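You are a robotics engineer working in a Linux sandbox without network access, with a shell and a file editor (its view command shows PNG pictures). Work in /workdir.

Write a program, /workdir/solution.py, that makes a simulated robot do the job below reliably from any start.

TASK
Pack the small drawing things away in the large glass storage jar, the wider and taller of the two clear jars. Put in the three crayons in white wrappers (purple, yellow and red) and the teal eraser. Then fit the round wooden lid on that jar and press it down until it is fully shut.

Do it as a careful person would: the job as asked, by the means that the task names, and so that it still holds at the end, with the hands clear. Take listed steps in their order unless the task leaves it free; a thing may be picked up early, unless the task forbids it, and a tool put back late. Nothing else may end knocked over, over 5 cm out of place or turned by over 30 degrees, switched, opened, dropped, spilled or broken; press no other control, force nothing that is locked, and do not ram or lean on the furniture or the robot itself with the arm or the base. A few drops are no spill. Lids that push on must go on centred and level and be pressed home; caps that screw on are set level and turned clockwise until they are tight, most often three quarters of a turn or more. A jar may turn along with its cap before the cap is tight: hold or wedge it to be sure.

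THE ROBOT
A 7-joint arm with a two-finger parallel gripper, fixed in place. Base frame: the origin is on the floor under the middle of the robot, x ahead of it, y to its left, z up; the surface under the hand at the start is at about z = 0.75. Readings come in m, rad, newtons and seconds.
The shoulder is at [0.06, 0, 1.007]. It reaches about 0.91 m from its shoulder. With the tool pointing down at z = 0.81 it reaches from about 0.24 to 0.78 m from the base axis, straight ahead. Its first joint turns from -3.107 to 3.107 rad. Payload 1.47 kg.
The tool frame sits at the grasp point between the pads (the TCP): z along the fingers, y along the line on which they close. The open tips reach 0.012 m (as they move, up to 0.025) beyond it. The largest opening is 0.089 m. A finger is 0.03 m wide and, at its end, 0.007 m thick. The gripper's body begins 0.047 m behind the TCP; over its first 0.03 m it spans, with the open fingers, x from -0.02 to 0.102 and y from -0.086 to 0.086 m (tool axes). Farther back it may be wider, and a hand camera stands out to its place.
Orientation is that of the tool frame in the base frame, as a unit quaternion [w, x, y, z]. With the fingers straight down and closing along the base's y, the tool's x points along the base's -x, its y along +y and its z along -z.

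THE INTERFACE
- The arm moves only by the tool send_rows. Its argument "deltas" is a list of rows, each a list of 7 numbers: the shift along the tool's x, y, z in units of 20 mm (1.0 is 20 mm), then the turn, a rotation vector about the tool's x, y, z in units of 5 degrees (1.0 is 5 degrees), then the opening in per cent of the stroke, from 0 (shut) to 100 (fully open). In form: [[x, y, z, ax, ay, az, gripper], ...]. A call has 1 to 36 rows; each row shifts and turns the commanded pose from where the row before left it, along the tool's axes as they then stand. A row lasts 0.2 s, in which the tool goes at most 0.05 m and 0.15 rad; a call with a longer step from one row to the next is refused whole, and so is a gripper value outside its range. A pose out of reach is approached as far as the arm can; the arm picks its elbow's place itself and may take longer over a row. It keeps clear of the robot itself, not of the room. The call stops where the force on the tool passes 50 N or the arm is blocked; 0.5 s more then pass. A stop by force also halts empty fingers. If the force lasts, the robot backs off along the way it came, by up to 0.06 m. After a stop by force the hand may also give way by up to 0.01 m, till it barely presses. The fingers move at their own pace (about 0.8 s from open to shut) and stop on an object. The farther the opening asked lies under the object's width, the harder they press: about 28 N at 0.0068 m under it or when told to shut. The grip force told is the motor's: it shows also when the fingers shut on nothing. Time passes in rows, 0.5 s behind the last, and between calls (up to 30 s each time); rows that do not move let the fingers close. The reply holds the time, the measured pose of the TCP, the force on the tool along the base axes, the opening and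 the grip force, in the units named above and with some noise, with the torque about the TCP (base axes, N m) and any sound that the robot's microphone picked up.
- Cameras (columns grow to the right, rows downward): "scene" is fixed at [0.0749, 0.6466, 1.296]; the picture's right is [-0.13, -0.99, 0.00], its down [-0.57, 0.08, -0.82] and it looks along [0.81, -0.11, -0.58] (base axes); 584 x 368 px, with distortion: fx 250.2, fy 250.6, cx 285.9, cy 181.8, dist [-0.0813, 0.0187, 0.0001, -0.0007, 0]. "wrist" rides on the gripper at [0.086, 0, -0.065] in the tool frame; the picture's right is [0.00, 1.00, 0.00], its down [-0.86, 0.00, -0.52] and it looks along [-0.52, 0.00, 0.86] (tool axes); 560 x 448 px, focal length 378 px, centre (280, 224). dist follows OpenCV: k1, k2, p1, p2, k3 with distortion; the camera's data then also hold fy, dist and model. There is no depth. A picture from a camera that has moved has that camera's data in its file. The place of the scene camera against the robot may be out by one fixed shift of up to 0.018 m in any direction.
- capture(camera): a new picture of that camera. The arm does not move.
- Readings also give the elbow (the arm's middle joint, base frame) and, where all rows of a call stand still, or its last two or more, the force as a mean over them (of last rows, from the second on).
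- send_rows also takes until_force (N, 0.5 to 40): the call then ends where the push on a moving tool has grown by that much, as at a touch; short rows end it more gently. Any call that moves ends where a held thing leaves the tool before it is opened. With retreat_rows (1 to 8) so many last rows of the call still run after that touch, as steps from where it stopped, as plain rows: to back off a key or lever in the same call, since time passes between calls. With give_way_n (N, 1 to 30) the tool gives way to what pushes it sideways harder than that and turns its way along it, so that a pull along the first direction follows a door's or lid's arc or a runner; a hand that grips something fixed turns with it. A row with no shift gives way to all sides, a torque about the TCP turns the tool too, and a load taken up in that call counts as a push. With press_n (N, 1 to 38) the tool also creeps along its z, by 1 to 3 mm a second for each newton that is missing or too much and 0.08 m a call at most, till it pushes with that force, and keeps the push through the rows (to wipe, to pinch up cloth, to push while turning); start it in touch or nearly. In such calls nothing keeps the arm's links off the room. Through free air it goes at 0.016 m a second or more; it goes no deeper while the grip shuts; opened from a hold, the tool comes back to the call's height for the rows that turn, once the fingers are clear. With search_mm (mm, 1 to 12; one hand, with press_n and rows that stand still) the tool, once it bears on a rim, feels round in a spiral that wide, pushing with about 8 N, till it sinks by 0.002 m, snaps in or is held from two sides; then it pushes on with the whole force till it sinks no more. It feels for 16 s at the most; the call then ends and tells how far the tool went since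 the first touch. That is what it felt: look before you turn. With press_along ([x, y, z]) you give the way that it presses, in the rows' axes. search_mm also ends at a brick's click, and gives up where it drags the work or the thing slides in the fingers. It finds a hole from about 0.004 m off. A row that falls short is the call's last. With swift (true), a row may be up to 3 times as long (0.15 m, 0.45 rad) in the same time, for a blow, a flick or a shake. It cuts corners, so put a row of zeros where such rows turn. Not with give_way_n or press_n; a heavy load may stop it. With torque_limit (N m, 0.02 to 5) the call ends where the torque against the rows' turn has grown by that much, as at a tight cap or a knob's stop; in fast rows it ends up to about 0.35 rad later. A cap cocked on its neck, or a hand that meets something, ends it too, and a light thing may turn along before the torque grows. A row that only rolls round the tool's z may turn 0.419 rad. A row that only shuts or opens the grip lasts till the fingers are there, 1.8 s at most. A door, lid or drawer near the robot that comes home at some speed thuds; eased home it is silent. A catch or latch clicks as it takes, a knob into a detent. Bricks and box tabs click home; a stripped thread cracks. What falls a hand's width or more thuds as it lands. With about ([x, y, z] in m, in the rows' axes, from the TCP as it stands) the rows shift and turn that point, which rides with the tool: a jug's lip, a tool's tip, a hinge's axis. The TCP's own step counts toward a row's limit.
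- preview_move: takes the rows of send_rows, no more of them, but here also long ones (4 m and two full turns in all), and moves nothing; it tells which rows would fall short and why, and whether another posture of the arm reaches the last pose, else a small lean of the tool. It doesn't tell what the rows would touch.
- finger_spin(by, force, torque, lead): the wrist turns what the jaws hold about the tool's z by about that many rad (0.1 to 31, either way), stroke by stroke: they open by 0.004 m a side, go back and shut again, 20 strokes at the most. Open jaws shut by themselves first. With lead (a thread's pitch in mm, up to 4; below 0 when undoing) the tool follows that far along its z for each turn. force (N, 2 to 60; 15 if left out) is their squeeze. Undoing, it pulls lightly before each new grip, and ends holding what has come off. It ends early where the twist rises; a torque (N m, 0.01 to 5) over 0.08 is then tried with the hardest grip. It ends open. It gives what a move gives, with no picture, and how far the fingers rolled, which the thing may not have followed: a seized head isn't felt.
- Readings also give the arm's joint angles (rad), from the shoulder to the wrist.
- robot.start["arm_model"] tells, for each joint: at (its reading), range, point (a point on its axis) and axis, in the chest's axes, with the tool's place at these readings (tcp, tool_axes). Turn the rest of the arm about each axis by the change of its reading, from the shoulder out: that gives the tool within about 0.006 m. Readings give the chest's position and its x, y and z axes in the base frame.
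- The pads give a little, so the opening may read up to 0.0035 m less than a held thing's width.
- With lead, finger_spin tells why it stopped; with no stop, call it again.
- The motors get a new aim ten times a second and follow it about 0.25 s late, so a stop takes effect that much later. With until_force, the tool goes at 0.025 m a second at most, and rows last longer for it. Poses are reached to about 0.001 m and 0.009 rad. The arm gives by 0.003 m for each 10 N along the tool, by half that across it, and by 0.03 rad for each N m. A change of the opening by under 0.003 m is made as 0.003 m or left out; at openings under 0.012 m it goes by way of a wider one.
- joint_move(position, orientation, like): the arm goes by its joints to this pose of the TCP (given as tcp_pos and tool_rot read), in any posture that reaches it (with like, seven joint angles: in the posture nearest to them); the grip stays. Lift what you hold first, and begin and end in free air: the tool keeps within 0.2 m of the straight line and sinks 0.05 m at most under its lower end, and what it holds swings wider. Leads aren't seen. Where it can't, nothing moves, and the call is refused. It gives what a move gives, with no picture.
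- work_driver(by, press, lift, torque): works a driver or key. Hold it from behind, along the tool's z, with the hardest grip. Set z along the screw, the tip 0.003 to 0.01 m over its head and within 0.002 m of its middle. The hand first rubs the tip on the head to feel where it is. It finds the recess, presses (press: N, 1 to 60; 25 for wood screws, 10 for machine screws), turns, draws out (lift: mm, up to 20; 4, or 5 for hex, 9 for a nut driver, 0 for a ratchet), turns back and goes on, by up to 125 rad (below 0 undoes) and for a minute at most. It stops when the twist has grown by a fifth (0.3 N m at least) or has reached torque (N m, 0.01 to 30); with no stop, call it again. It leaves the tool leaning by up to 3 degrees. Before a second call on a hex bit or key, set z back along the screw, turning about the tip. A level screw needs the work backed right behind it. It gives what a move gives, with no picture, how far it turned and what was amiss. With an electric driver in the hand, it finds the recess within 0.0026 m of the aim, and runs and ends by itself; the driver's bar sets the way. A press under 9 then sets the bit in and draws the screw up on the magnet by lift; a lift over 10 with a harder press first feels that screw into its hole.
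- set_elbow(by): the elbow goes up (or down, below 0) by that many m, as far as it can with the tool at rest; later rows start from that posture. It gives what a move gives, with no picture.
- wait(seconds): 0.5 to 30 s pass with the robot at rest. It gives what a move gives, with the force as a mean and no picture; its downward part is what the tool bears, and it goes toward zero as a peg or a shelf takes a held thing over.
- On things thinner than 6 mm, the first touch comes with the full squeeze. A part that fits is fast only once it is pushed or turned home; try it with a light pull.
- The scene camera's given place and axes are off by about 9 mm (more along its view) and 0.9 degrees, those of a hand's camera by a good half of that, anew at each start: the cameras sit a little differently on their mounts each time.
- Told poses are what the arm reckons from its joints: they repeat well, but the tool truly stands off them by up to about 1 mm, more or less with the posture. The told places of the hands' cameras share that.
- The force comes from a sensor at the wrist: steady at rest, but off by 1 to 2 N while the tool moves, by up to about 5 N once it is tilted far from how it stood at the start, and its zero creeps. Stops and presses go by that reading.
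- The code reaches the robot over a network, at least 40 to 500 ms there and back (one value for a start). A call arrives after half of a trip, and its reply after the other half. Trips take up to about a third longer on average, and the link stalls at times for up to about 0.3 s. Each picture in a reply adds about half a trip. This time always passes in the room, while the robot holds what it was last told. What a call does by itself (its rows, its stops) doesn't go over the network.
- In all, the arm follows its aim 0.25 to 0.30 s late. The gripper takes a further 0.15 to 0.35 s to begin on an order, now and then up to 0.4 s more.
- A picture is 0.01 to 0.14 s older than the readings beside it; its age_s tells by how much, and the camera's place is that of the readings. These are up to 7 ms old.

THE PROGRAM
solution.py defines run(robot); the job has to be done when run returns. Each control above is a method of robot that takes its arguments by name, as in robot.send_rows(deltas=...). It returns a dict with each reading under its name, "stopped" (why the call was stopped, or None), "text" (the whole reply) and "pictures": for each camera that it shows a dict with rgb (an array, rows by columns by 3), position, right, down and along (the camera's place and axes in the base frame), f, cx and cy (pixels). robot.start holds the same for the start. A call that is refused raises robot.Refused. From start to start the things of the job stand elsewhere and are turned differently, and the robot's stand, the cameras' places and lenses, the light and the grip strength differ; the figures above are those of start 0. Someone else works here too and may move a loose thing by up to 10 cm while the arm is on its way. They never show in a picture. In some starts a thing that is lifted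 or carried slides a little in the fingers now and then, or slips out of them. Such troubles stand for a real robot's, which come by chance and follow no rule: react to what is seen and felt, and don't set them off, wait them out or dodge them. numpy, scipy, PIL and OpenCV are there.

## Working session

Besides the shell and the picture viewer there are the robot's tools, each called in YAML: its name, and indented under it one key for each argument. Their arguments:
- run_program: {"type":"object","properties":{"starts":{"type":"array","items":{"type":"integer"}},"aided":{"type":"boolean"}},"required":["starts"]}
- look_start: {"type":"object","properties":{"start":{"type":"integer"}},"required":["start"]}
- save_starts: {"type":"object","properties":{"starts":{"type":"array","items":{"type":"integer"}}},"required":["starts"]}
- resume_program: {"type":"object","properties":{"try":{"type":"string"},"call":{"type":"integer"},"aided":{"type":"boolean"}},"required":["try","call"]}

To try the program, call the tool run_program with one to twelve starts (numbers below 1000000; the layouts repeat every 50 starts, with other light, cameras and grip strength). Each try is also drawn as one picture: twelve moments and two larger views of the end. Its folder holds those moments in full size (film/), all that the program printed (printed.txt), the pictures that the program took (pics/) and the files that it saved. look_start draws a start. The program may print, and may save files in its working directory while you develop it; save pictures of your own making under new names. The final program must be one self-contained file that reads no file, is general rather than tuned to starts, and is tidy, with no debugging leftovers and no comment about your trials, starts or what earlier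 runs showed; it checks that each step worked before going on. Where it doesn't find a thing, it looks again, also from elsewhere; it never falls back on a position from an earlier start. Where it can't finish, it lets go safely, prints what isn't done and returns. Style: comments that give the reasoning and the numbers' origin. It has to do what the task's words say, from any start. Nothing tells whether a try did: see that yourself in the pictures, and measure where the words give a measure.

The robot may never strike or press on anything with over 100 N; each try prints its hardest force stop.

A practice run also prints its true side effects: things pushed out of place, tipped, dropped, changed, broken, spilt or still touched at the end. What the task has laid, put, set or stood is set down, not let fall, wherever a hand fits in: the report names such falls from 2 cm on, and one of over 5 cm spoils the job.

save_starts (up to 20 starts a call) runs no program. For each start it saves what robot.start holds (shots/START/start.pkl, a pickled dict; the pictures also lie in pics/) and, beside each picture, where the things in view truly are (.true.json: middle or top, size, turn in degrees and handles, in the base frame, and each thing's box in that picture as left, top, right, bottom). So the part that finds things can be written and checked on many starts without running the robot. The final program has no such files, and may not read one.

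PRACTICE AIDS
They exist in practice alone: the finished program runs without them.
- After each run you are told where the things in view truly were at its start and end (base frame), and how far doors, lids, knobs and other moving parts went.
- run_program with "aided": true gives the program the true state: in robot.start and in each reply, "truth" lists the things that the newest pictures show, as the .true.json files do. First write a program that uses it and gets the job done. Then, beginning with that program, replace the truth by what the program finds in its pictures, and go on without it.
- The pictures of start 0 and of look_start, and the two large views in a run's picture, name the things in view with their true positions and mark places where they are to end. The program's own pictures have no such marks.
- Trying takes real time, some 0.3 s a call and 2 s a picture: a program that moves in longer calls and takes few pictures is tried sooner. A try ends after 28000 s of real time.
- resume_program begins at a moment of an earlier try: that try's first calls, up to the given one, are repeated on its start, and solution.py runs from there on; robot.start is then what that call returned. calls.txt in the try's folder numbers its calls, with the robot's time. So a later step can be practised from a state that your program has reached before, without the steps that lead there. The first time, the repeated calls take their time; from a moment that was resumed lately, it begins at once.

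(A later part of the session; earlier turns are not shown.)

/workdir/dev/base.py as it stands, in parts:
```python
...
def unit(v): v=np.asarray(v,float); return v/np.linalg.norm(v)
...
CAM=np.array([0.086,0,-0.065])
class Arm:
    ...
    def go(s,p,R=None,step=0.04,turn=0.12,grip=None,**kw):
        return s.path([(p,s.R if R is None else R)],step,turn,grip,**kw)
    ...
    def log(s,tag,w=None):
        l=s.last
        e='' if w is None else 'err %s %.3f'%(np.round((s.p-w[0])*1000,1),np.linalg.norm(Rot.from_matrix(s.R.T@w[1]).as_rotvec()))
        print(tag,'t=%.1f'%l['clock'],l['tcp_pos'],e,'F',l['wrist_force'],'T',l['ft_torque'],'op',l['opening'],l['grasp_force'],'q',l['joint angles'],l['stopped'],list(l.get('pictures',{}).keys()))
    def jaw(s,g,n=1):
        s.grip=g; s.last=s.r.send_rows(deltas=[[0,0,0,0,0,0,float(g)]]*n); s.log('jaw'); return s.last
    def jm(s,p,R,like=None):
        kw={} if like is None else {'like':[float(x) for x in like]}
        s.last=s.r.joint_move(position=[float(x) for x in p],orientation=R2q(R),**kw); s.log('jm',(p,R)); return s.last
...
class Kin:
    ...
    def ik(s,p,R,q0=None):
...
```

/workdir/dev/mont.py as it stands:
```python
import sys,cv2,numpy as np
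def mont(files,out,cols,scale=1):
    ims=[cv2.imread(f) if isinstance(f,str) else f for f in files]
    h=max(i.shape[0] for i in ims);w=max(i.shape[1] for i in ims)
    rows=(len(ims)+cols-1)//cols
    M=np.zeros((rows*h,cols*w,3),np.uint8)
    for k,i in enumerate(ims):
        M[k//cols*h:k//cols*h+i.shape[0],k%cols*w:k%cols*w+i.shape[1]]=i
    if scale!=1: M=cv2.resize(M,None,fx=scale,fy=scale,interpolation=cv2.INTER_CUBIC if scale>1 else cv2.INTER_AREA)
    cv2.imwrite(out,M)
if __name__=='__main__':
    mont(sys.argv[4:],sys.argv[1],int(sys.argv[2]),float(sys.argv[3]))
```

View /workdir/v/a.png

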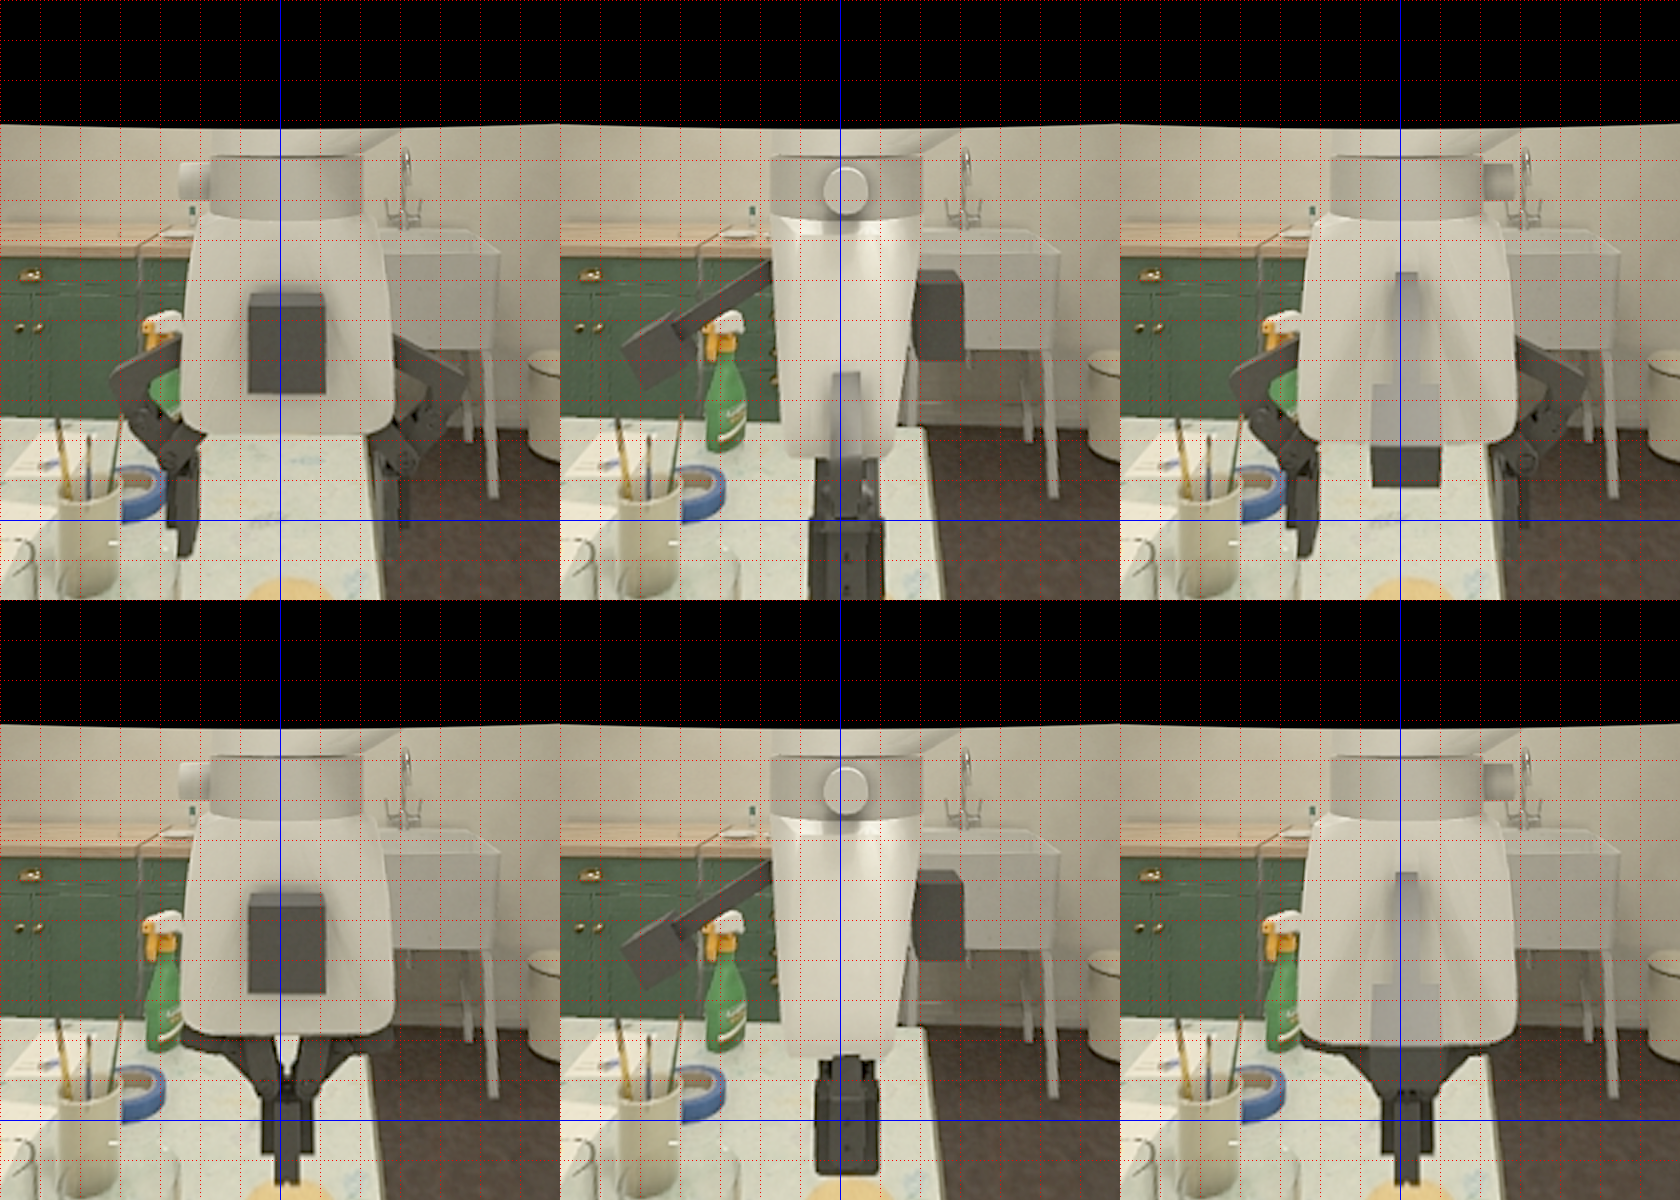

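```bash
cd /workdir; cat > dev/e5.py <<'E'
import json
def wrap(x): return (x+np.pi)%(2*np.pi)-np.pi
CT=np.arctan2(0.5182,0.8552)
def look(cam,target,heading):
    al=unit(np.array(target)-cam); h=np.array([np.cos(heading),np.sin(heading),0])
    dn=unit(h-al*(h@al)); rt=np.cross(dn,al)
    z=al*np.cos(CT)-dn*np.sin(CT); R=np.c_[np.cross(rt,z),rt,z]
    return cam-R@CAM,R
def pol(r,az,z): return np.array([r*np.cos(az),r*np.sin(az),z])
def run(robot):
    a=Arm(robot); k=Kin(robot.start); log=[]
    TT={}
    def cap(tag):
        a.last=robot.send_rows(deltas=[[0]*6+[float(a.grip)]])
        r=robot.capture(camera='wrist'); p=dict(r['pictures']['wrist']); p.update(tag=tag,truth=r['truth'],opening=r['opening'],tcp=r['tcp_pos'],rot=r['tool_rot']); log.append(p)
    p=dict(robot.start['pictures']['wrist']); p.update(tag='start',truth=robot.start['truth'],opening=0.0889,tcp=robot.start['tcp_pos'],rot=robot.start['tool_rot']); log.append(p)
    a.grip=0; a.jaw(0)
    for i,(az,ta,rc,dy) in enumerate([(78,66,0.56,0),(46,46,0.50,0),(12,26,0.56,0)]):
        az=np.radians(az); ta=np.radians(ta)
        p,R=look(pol(rc,az,1.22),pol(0.57,ta,0.75),ta+np.pi+dy)
        if i==0: a.jm(p,R,k.ik(p,R))
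        else: a.go(p,R)
        cap('survey')
    T=[t for l in log for t in l['truth']]
    J=np.array([t for t in T if t['name']=='glass storage jar'][-1]['centre']); J[2]=0.75
    az=np.arctan2(J[1],J[0]-0.06); rr=np.hypot(*J[:2])
    for dy in (-2.2,-1.0,0.0,1.0,2.2):
        hd=az+np.pi+dy; h=pol(1,hd,0)
        for back in (0,0.04,0.08,0.12):
            p,R=look(J-h*0.14-pol(back,az,0)+[0,0,0.36],J+[0,0,0.06],hd)
            q=k.ik(p,R)
            if q is not None and q[3]>0.6: break
        a.jm(p,R,q); cap('jar')
    pickle.dump(log,open('log.pkl','wb'))
E
cat dev/base.py dev/e5.py > solution.py
```

```text
(no output)
```

run_program:
  starts: [0,1,2,3,4,5,7,8,9,10,13,23]
  aided: true

```text
start 0: the program crashed; ended at 6 s after 4 calls; force stops 0; side effects: none; picture: runs/010_start0/film.png
truly, at the start (base frame, m): crayon middle [0.363, 0.521, 0.754], turned -15.0 degrees; glass storage jar middle [0.695, 0.258, 0.832], turned 48.0 degrees; crayon middle [0.281, 0.588, 0.754], turned 14.0 degrees; crayon middle [0.363, 0.315, 0.754], turned 62.0 degrees; eraser middle [0.473, 0.397, 0.756], turned 29.0 degrees
truly, at the end (base frame, m): crayon middle [0.363, 0.521, 0.754], turned -15.0 degrees; glass storage jar middle [0.695, 0.258, 0.832], turned 48.0 degrees; crayon middle [0.281, 0.588, 0.754], turned 14.0 degrees; crayon middle [0.363, 0.315, 0.754], turned 62.0 degrees; eraser middle [0.473, 0.397, 0.756], turned 29.0 degrees
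jaw t=1.8 [0.2382, 0.4192, 1.1617]  F [0.0, 0.0, 0.1] T [0.01, -0.01, 0.0] op 0.0 23.0 q [1.15, -0.024, 0.019, 1.506, 0.0, 1.66, -1.972] None []
jm t=5.5 [0.1244, 0.5052, 1.1205] err [-0.1 -0.4 -0.6] 0.003 F [0.8, -1.5, -0.2] T [0.17, 0.09, 0.13] op 0.0 22.4 q [1.473, -0.243, 0.113, 2.058, -0.515, 0.918, 0.593] None []
Traceback (most recent call last):
  File "solution.py", line 104, in run
    cap('survey')
    ~~~^^^^^^^^^^
  File "solution.py", line 96, in cap
    r=robot.capture(camera='wrist'); p=dict(r['pictures']['wrist']); p.update(tag=tag,truth=r['truth'],opening=r['opening'],tcp=r['tcp_pos'],rot=r['tool_rot']); log.append(p)
                                                                                                               ~^^^^^^^^^^^
KeyError: 'opening'

start 1: the program crashed; ended at 6 s after 4 calls; force stops 0; side effects: none; picture: runs/010_start1/film.png
truly, at the start (base frame, m): crayon middle [0.202, 0.555, 0.754], turned -121.0 degrees; glass storage jar middle [0.428, 0.319, 0.832], turned 36.0 degrees; crayon middle [0.429, 0.558, 0.754], turned 92.0 degrees; crayon middle [0.125, 0.699, 0.754], turned -117.0 degrees; eraser middle [0.251, 0.678, 0.756], turned -54.0 degrees
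truly, at the end (base frame, m): crayon middle [0.202, 0.555, 0.754], turned -121.0 degrees; glass storage jar middle [0.428, 0.319, 0.832], turned 36.0 degrees; crayon middle [0.429, 0.558, 0.754], turned 92.0 degrees; crayon middle [0.125, 0.699, 0.754], turned -117.0 degrees; eraser middle [0.251, 0.678, 0.756], turned -54.0 degrees
jaw t=1.8 [0.0112, 0.4519, 1.1618]  F [0.1, 0.1, -0.1] T [-0.01, 0.02, 0.0] op 0.0 22.1 q [1.648, -0.03, 0.031, 1.513, 0.0, 1.656, -1.463] None []
jm t=4.9 [0.1247, 0.5061, 1.1208] err [ 0.2  0.5 -0.3] 0.004 F [0.4, -0.9, 0.8] T [0.04, 0.09, 0.07] op 0.0 22.2 q [1.475, -0.239, 0.112, 2.054, -0.515, 0.918, 0.597] None []
Traceback (most recent call last):
  File "solution.py", line 104, in run
    cap('survey')
    ~~~^^^^^^^^^^
  File "solution.py", line 96, in cap
    r=robot.capture(camera='wrist'); p=dict(r['pictures']['wrist']); p.update(tag=tag,truth=r['truth'],opening=r['opening'],tcp=r['tcp_pos'],rot=r['tool_rot']); log.append(p)
                                                                                                               ~^^^^^^^^^^^
KeyError: 'opening'

start 2: the program crashed; ended at 6 s after 4 calls; force stops 0; side effects: none; picture: runs/010_start2/film.png
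truly, at the start (base frame, m): crayon middle [0.344, 0.407, 0.754], turned 63.0 degrees; glass storage jar middle [0.472, 0.346, 0.832], turned 166.0 degrees; crayon middle [0.183, 0.462, 0.754], turned 126.0 degrees; crayon middle [0.288, 0.496, 0.754], turned -3.0 degrees; eraser middle [0.249, 0.581, 0.756], turned 2.0 degrees
truly, at the end (base frame, m): crayon middle [0.344, 0.407, 0.754], turned 63.0 degrees; glass storage jar middle [0.472, 0.346, 0.832], turned 166.0 degrees; crayon middle [0.183, 0.462, 0.754], turned 126.0 degrees; crayon middle [0.288, 0.496, 0.754], turned -3.0 degrees; eraser middle [0.249, 0.581, 0.756], turned 2.0 degrees
jaw t=1.8 [0.0395, 0.4615, 1.1837]  F [0.0, 0.2, 0.1] T [-0.03, 0.0, 0.01] op 0.0 22.1 q [1.611, 0.023, 0.003, 1.386, -0.002, 1.728, -1.527] None []
jm t=4.9 [0.1245, 0.506, 1.1214] err [0.  0.4 0.3] 0.006 F [-0.2, 0.2, 0.1] T [-0.03, -0.01, -0.03] op 0.0 22.7 q [1.433, -0.241, 0.15, 2.053, -0.503, 0.916, 0.583] None []
Traceback (most recent call last):
  File "solution.py", line 104, in run
    cap('survey')
    ~~~^^^^^^^^^^
  File "solution.py", line 96, in cap
    r=robot.capture(camera='wrist'); p=dict(r['pictures']['wrist']); p.update(tag=tag,truth=r['truth'],opening=r['opening'],tcp=r['tcp_pos'],rot=r['tool_rot']); log.append(p)
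                                                                                                               ~^^^^^^^^^^^
KeyError: 'opening'

start 3: the program crashed; ended at 7 s after 4 calls; force stops 0; side effects: none; picture: runs/010_start3/film.png
truly, at the start (base frame, m): crayon middle [0.376, 0.441, 0.754], turned 29.0 degrees; glass storage jar middle [0.354, 0.279, 0.832], turned -122.0 degrees; crayon middle [0.237, 0.493, 0.754], turned 122.0 degrees; crayon middle [0.154, 0.648, 0.754], turned -108.0 degrees; eraser middle [0.179, 0.397, 0.756], turned 105.0 degrees; lid middle [0.502, 0.191, 0.763], turned 135.0 degrees
truly, at the end (base frame, m): crayon middle [0.376, 0.441, 0.754], turned 29.0 degrees; glass storage jar middle [0.354, 0.279, 0.832], turned -122.0 degrees; crayon middle [0.237, 0.493, 0.754], turned 122.0 degrees; crayon middle [0.154, 0.648, 0.754], turned -108.0 degrees
jaw t=2.0 [0.4302, 0.0506, 1.1605]  F [0.0, 0.0, 0.0] T [0.0, -0.01, 0.0] op 0.0 20.8 q [1.461, -0.62, -0.853, 1.768, -0.464, 1.782, -2.539] None []
jm t=6.3 [0.1248, 0.5057, 1.1209] err [ 0.3  0.1 -0.2] 0.001 F [0.8, -0.6, -0.1] T [0.05, 0.08, 0.06] op 0.0 20.5 q [1.44, -0.243, 0.143, 2.058, -0.506, 0.913, 0.588] None []
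Traceback (most recent call last):
  File "solution.py", line 104, in run
    cap('survey')
    ~~~^^^^^^^^^^
  File "solution.py", line 96, in cap
    r=robot.capture(camera='wrist'); p=dict(r['pictures']['wrist']); p.update(tag=tag,truth=r['truth'],opening=r['opening'],tcp=r['tcp_pos'],rot=r['tool_rot']); log.append(p)
                                                                                                               ~^^^^^^^^^^^
KeyError: 'opening'

start 4: the program crashed; ended at 7 s after 4 calls; force stops 0; side effects: none; picture: runs/010_start4/film.png
truly, at the start (base frame, m): crayon middle [0.325, 0.32, 0.754], turned 118.0 degrees; glass storage jar middle [0.346, 0.458, 0.832], turned 149.0 degrees; crayon middle [0.353, 0.612, 0.754], turned -94.0 degrees; crayon middle [0.203, 0.534, 0.754], turned -68.0 degrees; eraser middle [0.521, 0.455, 0.756], turned 102.0 degrees
truly, at the end (base frame, m): crayon middle [0.325, 0.32, 0.754], turned 118.0 degrees; glass storage jar middle [0.346, 0.458, 0.832], turned 149.0 degrees; crayon middle [0.353, 0.612, 0.754], turned -94.0 degrees; crayon middle [0.203, 0.534, 0.754], turned -68.0 degrees; eraser middle [0.521, 0.455, 0.756], turned 102.0 degrees
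jaw t=1.9 [0.0958, 0.3539, 1.1463]  F [0.0, 0.0, -0.1] T [0.0, 0.0, 0.0] op 0.0 23.0 q [1.443, -0.377, 0.019, 1.897, 0.005, 1.62, -1.681] None []
jm t=5.3 [0.124, 0.5057, 1.1213] err [-0.5  0.1  0.2] 0.004 F [-0.3, -0.9, -0.1] T [0.11, -0.04, 0.04] op 0.0 23.1 q [1.428, -0.243, 0.155, 2.056, -0.51, 0.916, 0.595] None []
Traceback (most recent call last):
  File "solution.py", line 104, in run
    cap('survey')
    ~~~^^^^^^^^^^
  File "solution.py", line 96, in cap
    r=robot.capture(camera='wrist'); p=dict(r['pictures']['wrist']); p.update(tag=tag,truth=r['truth'],opening=r['opening'],tcp=r['tcp_pos'],rot=r['tool_rot']); log.append(p)
                                                                                                               ~^^^^^^^^^^^
KeyError: 'opening'

start 5: the program crashed; ended at 8 s after 4 calls; force stops 0; side effects: none; picture: runs/010_start5/film.png
truly, at the start (base frame, m): crayon middle [0.375, 0.296, 0.754], turned -166.0 degrees; glass storage jar middle [0.442, 0.192, 0.832], turned -153.0 degrees; crayon middle [0.315, 0.421, 0.754], turned 91.0 degrees; crayon middle [0.105, 0.523, 0.754], turned -107.0 degrees; eraser middle [0.173, 0.581, 0.756], turned 117.0 degrees
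truly, at the end (base frame, m): crayon middle [0.375, 0.296, 0.754], turned -166.0 degrees; glass storage jar middle [0.442, 0.192, 0.832], turned -153.0 degrees; crayon middle [0.315, 0.421, 0.754], turned 91.0 degrees; crayon middle [0.105, 0.523, 0.754], turned -107.0 degrees; eraser middle [0.173, 0.581, 0.756], turned 117.0 degrees
jaw t=1.9 [0.3892, 0.0445, 1.1798]  F [0.0, 0.0, 0.0] T [-0.01, 0.0, 0.0] op 0.0 21.7 q [1.072, -0.557, -0.593, 1.813, -0.307, 1.792, -2.66] None []
jm t=6.6 [0.1243, 0.506, 1.1208] err [-0.2  0.4 -0.3] 0.002 F [0.6, -0.4, -0.4] T [0.08, 0.06, 0.07] op 0.0 22.4 q [1.47, -0.241, 0.117, 2.056, -0.518, 0.918, 0.602] None []
Traceback (most recent call last):
  File "solution.py", line 104, in run
    cap('survey')
    ~~~^^^^^^^^^^
  File "solution.py", line 96, in cap
    r=robot.capture(camera='wrist'); p=dict(r['pictures']['wrist']); p.update(tag=tag,truth=r['truth'],opening=r['opening'],tcp=r['tcp_pos'],rot=r['tool_rot']); log.append(p)
                                                                                                               ~^^^^^^^^^^^
KeyError: 'opening'

start 7: the program crashed; ended at 6 s after 4 calls; force stops 0; side effects: none; picture: runs/010_start7/film.png
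truly, at the start (base frame, m): crayon middle [0.422, 0.284, 0.754], turned 74.0 degrees; glass storage jar middle [0.276, 0.463, 0.832], turned 138.0 degrees; crayon middle [0.238, 0.687, 0.754], turned -75.0 degrees; crayon middle [0.1, 0.7, 0.754], turned 22.0 degrees; eraser middle [0.186, 0.59, 0.756], turned -20.0 degrees
truly, at the end (base frame, m): crayon middle [0.422, 0.284, 0.754], turned 74.0 degrees; glass storage jar middle [0.276, 0.463, 0.832], turned 138.0 degrees; crayon middle [0.238, 0.687, 0.754], turned -75.0 degrees; crayon middle [0.1, 0.7, 0.754], turned 22.0 degrees; eraser middle [0.186, 0.59, 0.756], turned -20.0 degrees
jaw t=1.8 [0.0428, 0.3721, 1.1424]  F [0.0, -0.1, -0.2] T [0.02, 0.01, 0.0] op 0.0 22.2 q [1.604, -0.325, 0.01, 1.866, 0.003, 1.6, -1.527] None []
jm t=5.0 [0.1248, 0.5057, 1.121] err [ 0.3  0.1 -0.1] 0.003 F [2.4, -1.1, -0.3] T [0.17, 0.26, 0.23] op 0.0 22.6 q [1.433, -0.243, 0.15, 2.056, -0.508, 0.915, 0.592] None []
Traceback (most recent call last):
  File "solution.py", line 104, in run
    cap('survey')
    ~~~^^^^^^^^^^
  File "solution.py", line 96, in cap
    r=robot.capture(camera='wrist'); p=dict(r['pictures']['wrist']); p.update(tag=tag,truth=r['truth'],opening=r['opening'],tcp=r['tcp_pos'],rot=r['tool_rot']); log.append(p)
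                                                                                                               ~^^^^^^^^^^^
KeyError: 'opening'

start 8: the program crashed; ended at 7 s after 4 calls; force stops 0; side effects: none; picture: runs/010_start8/film.png
truly, at the start (base frame, m): crayon middle [0.246, 0.448, 0.754], turned -155.0 degrees; glass storage jar middle [0.535, 0.417, 0.832], turned 156.0 degrees; crayon middle [0.204, 0.501, 0.754], turned -173.0 degrees; crayon middle [0.245, 0.722, 0.754], turned -46.0 degrees; eraser middle [0.334, 0.363, 0.756], turned -74.0 degrees
truly, at the end (base frame, m): crayon middle [0.246, 0.448, 0.754], turned -155.0 degrees; glass storage jar middle [0.535, 0.417, 0.832], turned 156.0 degrees; crayon middle [0.204, 0.501, 0.754], turned -173.0 degrees; crayon middle [0.245, 0.722, 0.754], turned -46.0 degrees; eraser middle [0.334, 0.363, 0.756], turned -74.0 degrees
jaw t=1.8 [0.2531, 0.3736, 1.152]  F [-0.2, 0.0, -0.3] T [0.0, -0.03, 0.0] op 0.0 19.9 q [1.084, -0.155, 0.009, 1.677, 0.002, 1.62, -2.049] None []
jm t=5.7 [0.1244, 0.5055, 1.1208] err [-0.1 -0.1 -0.3] 0.002 F [0.1, 0.2, -0.8] T [0.01, -0.04, -0.01] op 0.0 20.2 q [1.454, -0.244, 0.131, 2.058, -0.51, 0.915, 0.593] None []
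Traceback (most recent call last):
  File "solution.py", line 104, in run
    cap('survey')
    ~~~^^^^^^^^^^
  File "solution.py", line 96, in cap
    r=robot.capture(camera='wrist'); p=dict(r['pictures']['wrist']); p.update(tag=tag,truth=r['truth'],opening=r['opening'],tcp=r['tcp_pos'],rot=r['tool_rot']); log.append(p)
                                                                                                               ~^^^^^^^^^^^
KeyError: 'opening'

start 9: the program crashed; ended at 7 s after 4 calls; force stops 0; side effects: none; picture: runs/010_start9/film.png
truly, at the start (base frame, m): crayon middle [0.122, 0.498, 0.754], turned -69.0 degrees; glass storage jar middle [0.262, 0.418, 0.832], turned -171.0 degrees; crayon middle [0.264, 0.626, 0.754], turned 122.0 degrees; crayon middle [0.042, 0.599, 0.754], turned -158.0 degrees; eraser middle [0.431, 0.404, 0.756], turned -60.0 degrees
truly, at the end (base frame, m): crayon middle [0.122, 0.498, 0.754], turned -69.0 degrees; glass storage jar middle [0.262, 0.418, 0.832], turned -171.0 degrees; crayon middle [0.264, 0.626, 0.754], turned 122.0 degrees; crayon middle [0.042, 0.599, 0.754], turned -158.0 degrees; eraser middle [0.431, 0.404, 0.756], turned -60.0 degrees
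jaw t=1.9 [0.016, 0.3909, 1.2303]  F [0.1, 0.2, 0.0] T [-0.02, 0.01, 0.0] op 0.0 22.5 q [1.676, -0.138, 0.007, 1.417, 0.0, 1.862, -1.461] None []
jm t=5.3 [0.1244, 0.506, 1.1209] err [-0.1  0.4 -0.2] 0.004 F [0.2, -0.3, -0.3] T [0.05, 0.02, 0.03] op 0.0 22.7 q [1.452, -0.243, 0.133, 2.058, -0.517, 0.913, 0.599] None []
Traceback (most recent call last):
  File "solution.py", line 104, in run
    cap('survey')
    ~~~^^^^^^^^^^
  File "solution.py", line 96, in cap
    r=robot.capture(camera='wrist'); p=dict(r['pictures']['wrist']); p.update(tag=tag,truth=r['truth'],opening=r['opening'],tcp=r['tcp_pos'],rot=r['tool_rot']); log.append(p)
                                                                                                               ~^^^^^^^^^^^
KeyError: 'opening'

start 10: the program crashed; ended at 9 s after 4 calls; force stops 0; side effects: none; picture: runs/010_start10/film.png
truly, at the start (base frame, m): crayon middle [0.41, 0.352, 0.754], turned 108.0 degrees; glass storage jar middle [0.521, 0.511, 0.832], turned 63.0 degrees; crayon middle [0.393, 0.608, 0.754], turned -66.0 degrees; crayon middle [0.1, 0.61, 0.754], turned -40.0 degrees; eraser middle [0.206, 0.711, 0.756], turned -168.0 degrees
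truly, at the end (base frame, m): crayon middle [0.41, 0.352, 0.754], turned 108.0 degrees; glass storage jar middle [0.521, 0.511, 0.832], turned 63.0 degrees; crayon middle [0.393, 0.608, 0.754], turned -66.0 degrees; crayon middle [0.1, 0.61, 0.754], turned -40.0 degrees; eraser middle [0.206, 0.711, 0.756], turned -168.0 degrees
jaw t=2.0 [0.4035, 0.2264, 1.2304]  F [-0.1, 0.3, -0.1] T [-0.04, -0.01, 0.0] op 0.0 19.7 q [0.644, -0.075, -0.056, 1.349, -0.005, 1.868, -2.555] None []
jm t=6.7 [0.1244, 0.5054, 1.1213] err [-0.1 -0.2  0.2] 0.003 F [0.3, -0.1, -0.2] T [0.04, 0.03, 0.04] op 0.0 19.0 q [1.457, -0.243, 0.129, 2.054, -0.51, 0.92, 0.593] None []
Traceback (most recent call last):
  File "solution.py", line 104, in run
    cap('survey')
    ~~~^^^^^^^^^^
  File "solution.py", line 96, in cap
    r=robot.capture(camera='wrist'); p=dict(r['pictures']['wrist']); p.update(tag=tag,truth=r['truth'],opening=r['opening'],tcp=r['tcp_pos'],rot=r['tool_rot']); log.append(p)
                                                                                                               ~^^^^^^^^^^^
KeyError: 'opening'

start 13: the program crashed; ended at 8 s after 4 calls; force stops 0; side effects: none; picture: runs/010_start13/film.png
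truly, at the start (base frame, m): crayon middle [0.153, 0.449, 0.754], turned 53.0 degrees; glass storage jar middle [0.515, 0.397, 0.832], turned 127.0 degrees; crayon middle [0.433, 0.25, 0.754], turned -23.0 degrees; crayon middle [0.349, 0.43, 0.754], turned 153.0 degrees; eraser middle [0.337, 0.309, 0.756], turned -136.0 degrees; lid middle [0.537, 0.156, 0.763], turned 135.0 degrees; blue paintbrush middle [0.73, 0.295, 0.852], turned -5.0 degrees; green paintbrush middle [0.759, 0.253, 0.851], turned -126.0 degrees
truly, at the end (base frame, m): crayon middle [0.153, 0.449, 0.754], turned 53.0 degrees; glass storage jar middle [0.515, 0.397, 0.832], turned 127.0 degrees; crayon middle [0.433, 0.25, 0.754], turned -23.0 degrees; crayon middle [0.349, 0.43, 0.754], turned 153.0 degrees; eraser middle [0.337, 0.309, 0.756], turned -136.0 degrees
jaw t=1.9 [0.4462, 0.0868, 1.1403]  F [-0.1, 0.0, 0.0] T [0.01, -0.01, 0.0] op 0.0 20.0 q [1.398, -0.464, -0.869, 1.789, -0.351, 1.658, -2.588] None []
jm t=6.5 [0.124, 0.5054, 1.1211] err [-0.5 -0.2 -0. ] 0.005 F [0.4, -0.3, 0.2] T [0.02, 0.05, 0.05] op 0.0 20.3 q [1.471, -0.244, 0.115, 2.058, -0.515, 0.916, 0.592] None []
Traceback (most recent call last):
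  File "solution.py", line 104, in run
    cap('survey')
    ~~~^^^^^^^^^^
  File "solution.py", line 96, in cap
    r=robot.capture(camera='wrist'); p=dict(r['pictures']['wrist']); p.update(tag=tag,truth=r['truth'],opening=r['opening'],tcp=r['tcp_pos'],rot=r['tool_rot']); log.append(p)
                                                                                                               ~^^^^^^^^^^^
KeyError: 'opening'

start 23: the program crashed; ended at 7 s after 4 calls; force stops 0; side effects: none; picture: runs/010_start23/film.png
truly, at the start (base frame, m): crayon middle [0.463, 0.342, 0.754], turned 167.0 degrees; glass storage jar middle [0.652, 0.402, 0.832], turned -57.0 degrees; crayon middle [0.156, 0.628, 0.754], turned 123.0 degrees; crayon middle [0.178, 0.676, 0.754], turned 144.0 degrees; eraser middle [0.357, 0.637, 0.756], turned 73.0 degrees
truly, at the end (base frame, m): crayon middle [0.463, 0.342, 0.754], turned 167.0 degrees; glass storage jar middle [0.652, 0.402, 0.832], turned -57.0 degrees; crayon middle [0.156, 0.628, 0.754], turned 123.0 degrees; crayon middle [0.178, 0.676, 0.754], turned 144.0 degrees; eraser middle [0.357, 0.637, 0.756], turned 73.0 degrees
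jaw t=1.8 [0.2391, 0.4146, 1.1401]  F [0.0, -0.1, 0.0] T [0.02, 0.0, -0.01] op 0.0 20.4 q [1.143, -0.061, 0.021, 1.613, 0.0, 1.59, -1.977] None []
jm t=5.6 [0.1249, 0.5055, 1.1213] err [ 0.4 -0.1  0.2] 0.006 F [-0.5, 0.1, -0.3] T [0.01, -0.06, -0.02] op 0.0 19.9 q [1.447, -0.243, 0.136, 2.054, -0.506, 0.918, 0.585] None []
Traceback (most recent call last):
  File "solution.py", line 104, in run
    cap('survey')
    ~~~^^^^^^^^^^
  File "solution.py", line 96, in cap
    r=robot.capture(camera='wrist'); p=dict(r['pictures']['wrist']); p.update(tag=tag,truth=r['truth'],opening=r['opening'],tcp=r['tcp_pos'],rot=r['tool_rot']); log.append(p)
                                                                                                               ~^^^^^^^^^^^
KeyError: 'opening'
```

```bash
cd /workdir; ls runs runs/010*; cat runs/010*/printed.txt | cut -c1-250
```

```text
runs:
003_start6
004_start6
005_start6
006_start6
007_start6
008_start6
009_start6
010_start0
010_start1
010_start10
010_start13
010_start2
010_start23
010_start3
010_start4
010_start5
010_start7
010_start8
010_start9

runs/010_start0:
calls.txt
film
film.png
pics
printed.txt
solution.py

runs/010_start1:
calls.txt
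film
film.png
pics
printed.txt
solution.py

runs/010_start10:
calls.txt
film
film.png
pics
printed.txt
solution.py

runs/010_start13:
calls.txt
film
film.png
pics
printed.txt
solution.py

runs/010_start2:
calls.txt
film
film.png
pics
printed.txt
solution.py

runs/010_start23:
calls.txt
film
film.png
pics
printed.txt
solution.py

runs/010_start3:
calls.txt
film
film.png
pics
printed.txt
solution.py

runs/010_start4:
calls.txt
film
film.png
pics
printed.txt
solution.py

runs/010_start5:
calls.txt
film
film.png
pics
printed.txt
solution.py

runs/010_start7:
calls.txt
film
film.png
pics
printed.txt
solution.py

runs/010_start8:
calls.txt
film
film.png
pics
printed.txt
solution.py

runs/010_start9:
calls.txt
film
film.png
pics
printed.txt
solution.py
jaw t=1.8 [0.2382, 0.4192, 1.1617]  F [0.0, 0.0, 0.1] T [0.01, -0.01, 0.0] op 0.0 23.0 q [1.15, -0.024, 0.019, 1.506, 0.0, 1.66, -1.972] None []
jm t=5.5 [0.1244, 0.5052, 1.1205] err [-0.1 -0.4 -0.6] 0.003 F [0.8, -1.5, -0.2] T [0.17, 0.09, 0.13] op 0.0 22.4 q [1.473, -0.243, 0.113, 2.058, -0.515, 0.918, 0.593] None []
Traceback (most recent call last):
  File "solution.py", line 104, in run
    cap('survey')
    ~~~^^^^^^^^^^
  File "solution.py", line 96, in cap
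    r=robot.capture(camera='wrist'); p=dict(r['pictures']['wrist']); p.update(tag=tag,truth=r['truth'],opening=r['opening'],tcp=r['tcp_pos'],rot=r['tool_rot']); log.append(p)
                                                                                                               ~^^^^^^^^^^^
KeyError: 'opening'
jaw t=1.8 [0.0112, 0.4519, 1.1618]  F [0.1, 0.1, -0.1] T [-0.01, 0.02, 0.0] op 0.0 22.1 q [1.648, -0.03, 0.031, 1.513, 0.0, 1.656, -1.463] None []
jm t=4.9 [0.1247, 0.5061, 1.1208] err [ 0.2  0.5 -0.3] 0.004 F [0.4, -0.9, 0.8] T [0.04, 0.09, 0.07] op 0.0 22.2 q [1.475, -0.239, 0.112, 2.054, -0.515, 0.918, 0.597] None []
Traceback (most recent call last):
  File "solution.py", line 104, in run
    cap('survey')
    ~~~^^^^^^^^^^
  File "solution.py", line 96, in cap
    r=robot.capture(camera='wrist'); p=dict(r['pictures']['wrist']); p.update(tag=tag,truth=r['truth'],opening=r['opening'],tcp=r['tcp_pos'],rot=r['tool_rot']); log.append(p)
                                                                                                               ~^^^^^^^^^^^
KeyError: 'opening'
jaw t=2.0 [0.4035, 0.2264, 1.2304]  F [-0.1, 0.3, -0.1] T [-0.04, -0.01, 0.0] op 0.0 19.7 q [0.644, -0.075, -0.056, 1.349, -0.005, 1.868, -2.555] None []
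jm t=6.7 [0.1244, 0.5054, 1.1213] err [-0.1 -0.2  0.2] 0.003 F [0.3, -0.1, -0.2] T [0.04, 0.03, 0.04] op 0.0 19.0 q [1.457, -0.243, 0.129, 2.054, -0.51, 0.92, 0.593] None []
Traceback (most recent call last):
  File "solution.py", line 104, in run
    cap('survey')
    ~~~^^^^^^^^^^
  File "solution.py", line 96, in cap
    r=robot.capture(camera='wrist'); p=dict(r['pictures']['wrist']); p.update(tag=tag,truth=r['truth'],opening=r['opening'],tcp=r['tcp_pos'],rot=r['tool_rot']); log.append(p)
                                                                                                               ~^^^^^^^^^^^
KeyError: 'opening'
jaw t=1.9 [0.4462, 0.0868, 1.1403]  F [-0.1, 0.0, 0.0] T [0.01, -0.01, 0.0] op 0.0 20.0 q [1.398, -0.464, -0.869, 1.789, -0.351, 1.658, -2.588] None []
jm t=6.5 [0.124, 0.5054, 1.1211] err [-0.5 -0.2 -0. ] 0.005 F [0.4, -0.3, 0.2] T [0.02, 0.05, 0.05] op 0.0 20.3 q [1.471, -0.244, 0.115, 2.058, -0.515, 0.916, 0.592] None []
Traceback (most recent call last):
  File "solution.py", line 104, in run
    cap('survey')
    ~~~^^^^^^^^^^
  File "solution.py", line 96, in cap
    r=robot.capture(camera='wrist'); p=dict(r['pictures']['wrist']); p.update(tag=tag,truth=r['truth'],opening=r['opening'],tcp=r['tcp_pos'],rot=r['tool_rot']); log.append(p)
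                                                                                                               ~^^^^^^^^^^^
KeyError: 'opening'
jaw t=1.8 [0.0395, 0.4615, 1.1837]  F [0.0, 0.2, 0.1] T [-0.03, 0.0, 0.01] op 0.0 22.1 q [1.611, 0.023, 0.003, 1.386, -0.002, 1.728, -1.527] None []
jm t=4.9 [0.1245, 0.506, 1.1214] err [0.  0.4 0.3] 0.006 F [-0.2, 0.2, 0.1] T [-0.03, -0.01, -0.03] op 0.0 22.7 q [1.433, -0.241, 0.15, 2.053, -0.503, 0.916, 0.583] None []
Traceback (most recent call last):
  File "solution.py", line 104, in run
    cap('survey')
    ~~~^^^^^^^^^^
  File "solution.py", line 96, in cap
    r=robot.capture(camera='wrist'); p=dict(r['pictures']['wrist']); p.update(tag=tag,truth=r['truth'],opening=r['opening'],tcp=r['tcp_pos'],rot=r['tool_rot']); log.append(p)
                                                                                                               ~^^^^^^^^^^^
KeyError: 'opening'
jaw t=1.8 [0.2391, 0.4146, 1.1401]  F [0.0, -0.1, 0.0] T [0.02, 0.0, -0.01] op 0.0 20.4 q [1.143, -0.061, 0.021, 1.613, 0.0, 1.59, -1.977] None []
jm t=5.6 [0.1249, 0.5055, 1.1213] err [ 0.4 -0.1  0.2] 0.006 F [-0.5, 0.1, -0.3] T [0.01, -0.06, -0.02] op 0.0 19.9 q [1.447, -0.243, 0.136, 2.054, -0.506, 0.918, 0.585] None []
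Traceback (most recent call last):
  File "solution.py", line 104, in run
    cap('survey')
    ~~~^^^^^^^^^^
  File "solution.py", line 96, in cap
    r=robot.capture(camera='wrist'); p=dict(r['pictures']['wrist']); p.update(tag=tag,truth=r['truth'],opening=r['opening'],tcp=r['tcp_pos'],rot=r['tool_rot']); log.append(p)
                                                                                                               ~^^^^^^^^^^^
KeyError: 'opening'
jaw t=2.0 [0.4302, 0.0506, 1.1605]  F [0.0, 0.0, 0.0] T [0.0, -0.01, 0.0] op 0.0 20.8 q [1.461, -0.62, -0.853, 1.768, -0.464, 1.782, -2.539] None []
jm t=6.3 [0.1248, 0.5057, 1.1209] err [ 0.3  0.1 -0.2] 0.001 F [0.8, -0.6, -0.1] T [0.05, 0.08, 0.06] op 0.0 20.5 q [1.44, -0.243, 0.143, 2.058, -0.506, 0.913, 0.588] None []
Traceback (most recent call last):
  File "solution.py", line 104, in run
    cap('survey')
    ~~~^^^^^^^^^^
  File "solution.py", line 96, in cap
    r=robot.capture(camera='wrist'); p=dict(r['pictures']['wrist']); p.update(tag=tag,truth=r['truth'],opening=r['opening'],tcp=r['tcp_pos'],rot=r['tool_rot']); log.append(p)
                                                                                                               ~^^^^^^^^^^^
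KeyError: 'opening'
jaw t=1.9 [0.0958, 0.3539, 1.1463]  F [0.0, 0.0, -0.1] T [0.0, 0.0, 0.0] op 0.0 23.0 q [1.443, -0.377, 0.019, 1.897, 0.005, 1.62, -1.681] None []
jm t=5.3 [0.124, 0.5057, 1.1213] err [-0.5  0.1  0.2] 0.004 F [-0.3, -0.9, -0.1] T [0.11, -0.04, 0.04] op 0.0 23.1 q [1.428, -0.243, 0.155, 2.056, -0.51, 0.916, 0.595] None []
Traceback (most recent call last):
  File "solution.py", line 104, in run
    cap('survey')
    ~~~^^^^^^^^^^
  File "solution.py", line 96, in cap
    r=robot.capture(camera='wrist'); p=dict(r['pictures']['wrist']); p.update(tag=tag,truth=r['truth'],opening=r['opening'],tcp=r['tcp_pos'],rot=r['tool_rot']); log.append(p)
                                                                                                               ~^^^^^^^^^^^
KeyError: 'opening'
jaw t=1.9 [0.3892, 0.0445, 1.1798]  F [0.0, 0.0, 0.0] T [-0.01, 0.0, 0.0] op 0.0 21.7 q [1.072, -0.557, -0.593, 1.813, -0.307, 1.792, -2.66] None []
jm t=6.6 [0.1243, 0.506, 1.1208] err [-0.2  0.4 -0.3] 0.002 F [0.6, -0.4, -0.4] T [0.08, 0.06, 0.07] op 0.0 22.4 q [1.47, -0.241, 0.117, 2.056, -0.518, 0.918, 0.602] None []
Traceback (most recent call last):
  File "solution.py", line 104, in run
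    cap('survey')
    ~~~^^^^^^^^^^
  File "solution.py", line 96, in cap
    r=robot.capture(camera='wrist'); p=dict(r['pictures']['wrist']); p.update(tag=tag,truth=r['truth'],opening=r['opening'],tcp=r['tcp_pos'],rot=r['tool_rot']); log.append(p)
                                                                                                               ~^^^^^^^^^^^
KeyError: 'opening'
jaw t=1.8 [0.0428, 0.3721, 1.1424]  F [0.0, -0.1, -0.2] T [0.02, 0.01, 0.0] op 0.0 22.2 q [1.604, -0.325, 0.01, 1.866, 0.003, 1.6, -1.527] None []
jm t=5.0 [0.1248, 0.5057, 1.121] err [ 0.3  0.1 -0.1] 0.003 F [2.4, -1.1, -0.3] T [0.17, 0.26, 0.23] op 0.0 22.6 q [1.433, -0.243, 0.15, 2.056, -0.508, 0.915, 0.592] None []
Traceback (most recent call last):
  File "solution.py", line 104, in run
    cap('survey')
    ~~~^^^^^^^^^^
  File "solution.py", line 96, in cap
    r=robot.capture(camera='wrist'); p=dict(r['pictures']['wrist']); p.update(tag=tag,truth=r['truth'],opening=r['opening'],tcp=r['tcp_pos'],rot=r['tool_rot']); log.append(p)
                                                                                                               ~^^^^^^^^^^^
KeyError: 'opening'
jaw t=1.8 [0.2531, 0.3736, 1.152]  F [-0.2, 0.0, -0.3] T [0.0, -0.03, 0.0] op 0.0 19.9 q [1.084, -0.155, 0.009, 1.677, 0.002, 1.62, -2.049] None []
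jm t=5.7 [0.1244, 0.5055, 1.1208] err [-0.1 -0.1 -0.3] 0.002 F [0.1, 0.2, -0.8] T [0.01, -0.04, -0.01] op 0.0 20.2 q [1.454, -0.244, 0.131, 2.058, -0.51, 0.915, 0.593] None []
Traceback (most recent call last):
  File "solution.py", line 104, in run
    cap('survey')
    ~~~^^^^^^^^^^
  File "solution.py", line 96, in cap
    r=robot.capture(camera='wrist'); p=dict(r['pictures']['wrist']); p.update(tag=tag,truth=r['truth'],opening=r['opening'],tcp=r['tcp_pos'],rot=r['tool_rot']); log.append(p)
                                                                                                               ~^^^^^^^^^^^
KeyError: 'opening'
jaw t=1.9 [0.016, 0.3909, 1.2303]  F [0.1, 0.2, 0.0] T [-0.02, 0.01, 0.0] op 0.0 22.5 q [1.676, -0.138, 0.007, 1.417, 0.0, 1.862, -1.461] None []
jm t=5.3 [0.1244, 0.506, 1.1209] err [-0.1  0.4 -0.2] 0.004 F [0.2, -0.3, -0.3] T [0.05, 0.02, 0.03] op 0.0 22.7 q [1.452, -0.243, 0.133, 2.058, -0.517, 0.913, 0.599] None []
Traceback (most recent call last):
  File "solution.py", line 104, in run
    cap('survey')
    ~~~^^^^^^^^^^
  File "solution.py", line 96, in cap
    r=robot.capture(camera='wrist'); p=dict(r['pictures']['wrist']); p.update(tag=tag,truth=r['truth'],opening=r['opening'],tcp=r['tcp_pos'],rot=r['tool_rot']); log.append(p)
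                                                                                                               ~^^^^^^^^^^^
KeyError: 'opening'
```

```bash
cd /workdir; sed -i "s/opening=r\['opening'\],tcp=r\['tcp_pos'\],rot=r\['tool_rot'\]/opening=a.last['opening'],tcp=a.last['tcp_pos'],rot=a.last['tool_rot']/; s/k=Kin(robot.start); log=\[\]/k=Kin(robot.start); log=[]; a.log=lambda *x:None/" dev/e5.py; cat dev/base.py dev/e5.py > solution.py; rm -rf runs/010_*
```

```text
(no output)
```

run_program:
  starts: [23]
  aided: true

```text
start 23: the program ran to its end; ended at 33 s after 25 calls; force stops 0; side effects: none; picture: runs/011_start23/film.png
truly, at the start (base frame, m): crayon middle [0.463, 0.342, 0.754], turned 167.0 degrees; glass storage jar middle [0.652, 0.402, 0.832], turned -57.0 degrees; crayon middle [0.156, 0.628, 0.754], turned 123.0 degrees; crayon middle [0.178, 0.676, 0.754], turned 144.0 degrees; eraser middle [0.357, 0.637, 0.756], turned 73.0 degrees
truly, at the end (base frame, m): crayon middle [0.463, 0.342, 0.754], turned 167.0 degrees; glass storage jar middle [0.652, 0.402, 0.832], turned -57.0 degrees; crayon middle [0.156, 0.628, 0.754], turned 123.0 degrees; crayon middle [0.178, 0.676, 0.754], turned 144.0 degrees; eraser middle [0.357, 0.637, 0.756], turned 73.0 degrees; brass hook middle [0.671, 0.568, 0.899], turned to 80.0 degrees (shut 0.0, open 80.0); blue paintbrush middle [0.801, 0.366, 0.852], turned -5.0 degrees; wooden paint box lid middle [0.697, 0.577, 0.837], turned to 112.0 degrees (shut 0.0, open 112.0); glass jar middle [0.767, 0.477, 0.802], turned 135.0 degrees; green paintbrush middle [0.83, 0.324, 0.851], turned -126.0 degrees; lid middle [0.608, 0.226, 0.763], turned 135.0 degrees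; yellow paintbrush middle [0.851, 0.37, 0.852], turned 115.0 degrees; brush pot middle [0.827, 0.354, 0.805], turned 135.0 degrees; bamboo slats middle [0.585, 0.658, 0.763], turned to 100.2 degrees (shut 100.0, open 0.0); bamboo slats middle [0.588, 0.655, 0.756], turned to 57.9 degrees (shut 58.0, open 0.0); bamboo slats middle [0.576, 0.667, 0.762], turned to 47.8 degrees (shut 48.0, open 0.0)
truly, parts that move: wooden paint box lid turns from 0 (shut) to 112 (open) degrees: 112 at the start, 112 to 112 on the way, 112 at the end; bamboo slats turns from 100 (shut) to 0 (open) degrees: 100.2 at the start, 100.2 to 100.2 on the way, 100.2 at the end; bamboo slats turns from 58 (shut) to 0 (open) degrees: 57.9 at the start, 57.9 to 57.9 on the way, 57.9 at the end; bamboo slats turns from 48 (shut) to 0 (open) degrees: 47.8 at the start, 47.8 to 47.8 on the way, 47.8 at the end; brass hook turns from 0 (shut) to 80 (open) degrees: 80 at the start, 80 to 80 on the way, 80 at the end; bamboo slats turns from 100 (shut) to 0 (open) degrees: 100.2 at the start, 100.2 to 100.2 on the way, 100.2 at the end; bamboo slats turns from -9 (shut) to 0 (open) degrees: -8.8 at the start, -8.8 to -8.8 on the way, -8.8 at the end
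```

```bash
cd /workdir; ls runs/011*; python3 dev/mont.py v/a.png 3 1 runs/011*/pics/*wrist.png
```

```text
calls.txt
film
film.png
log.pkl
pics
printed.txt
solution.py
```

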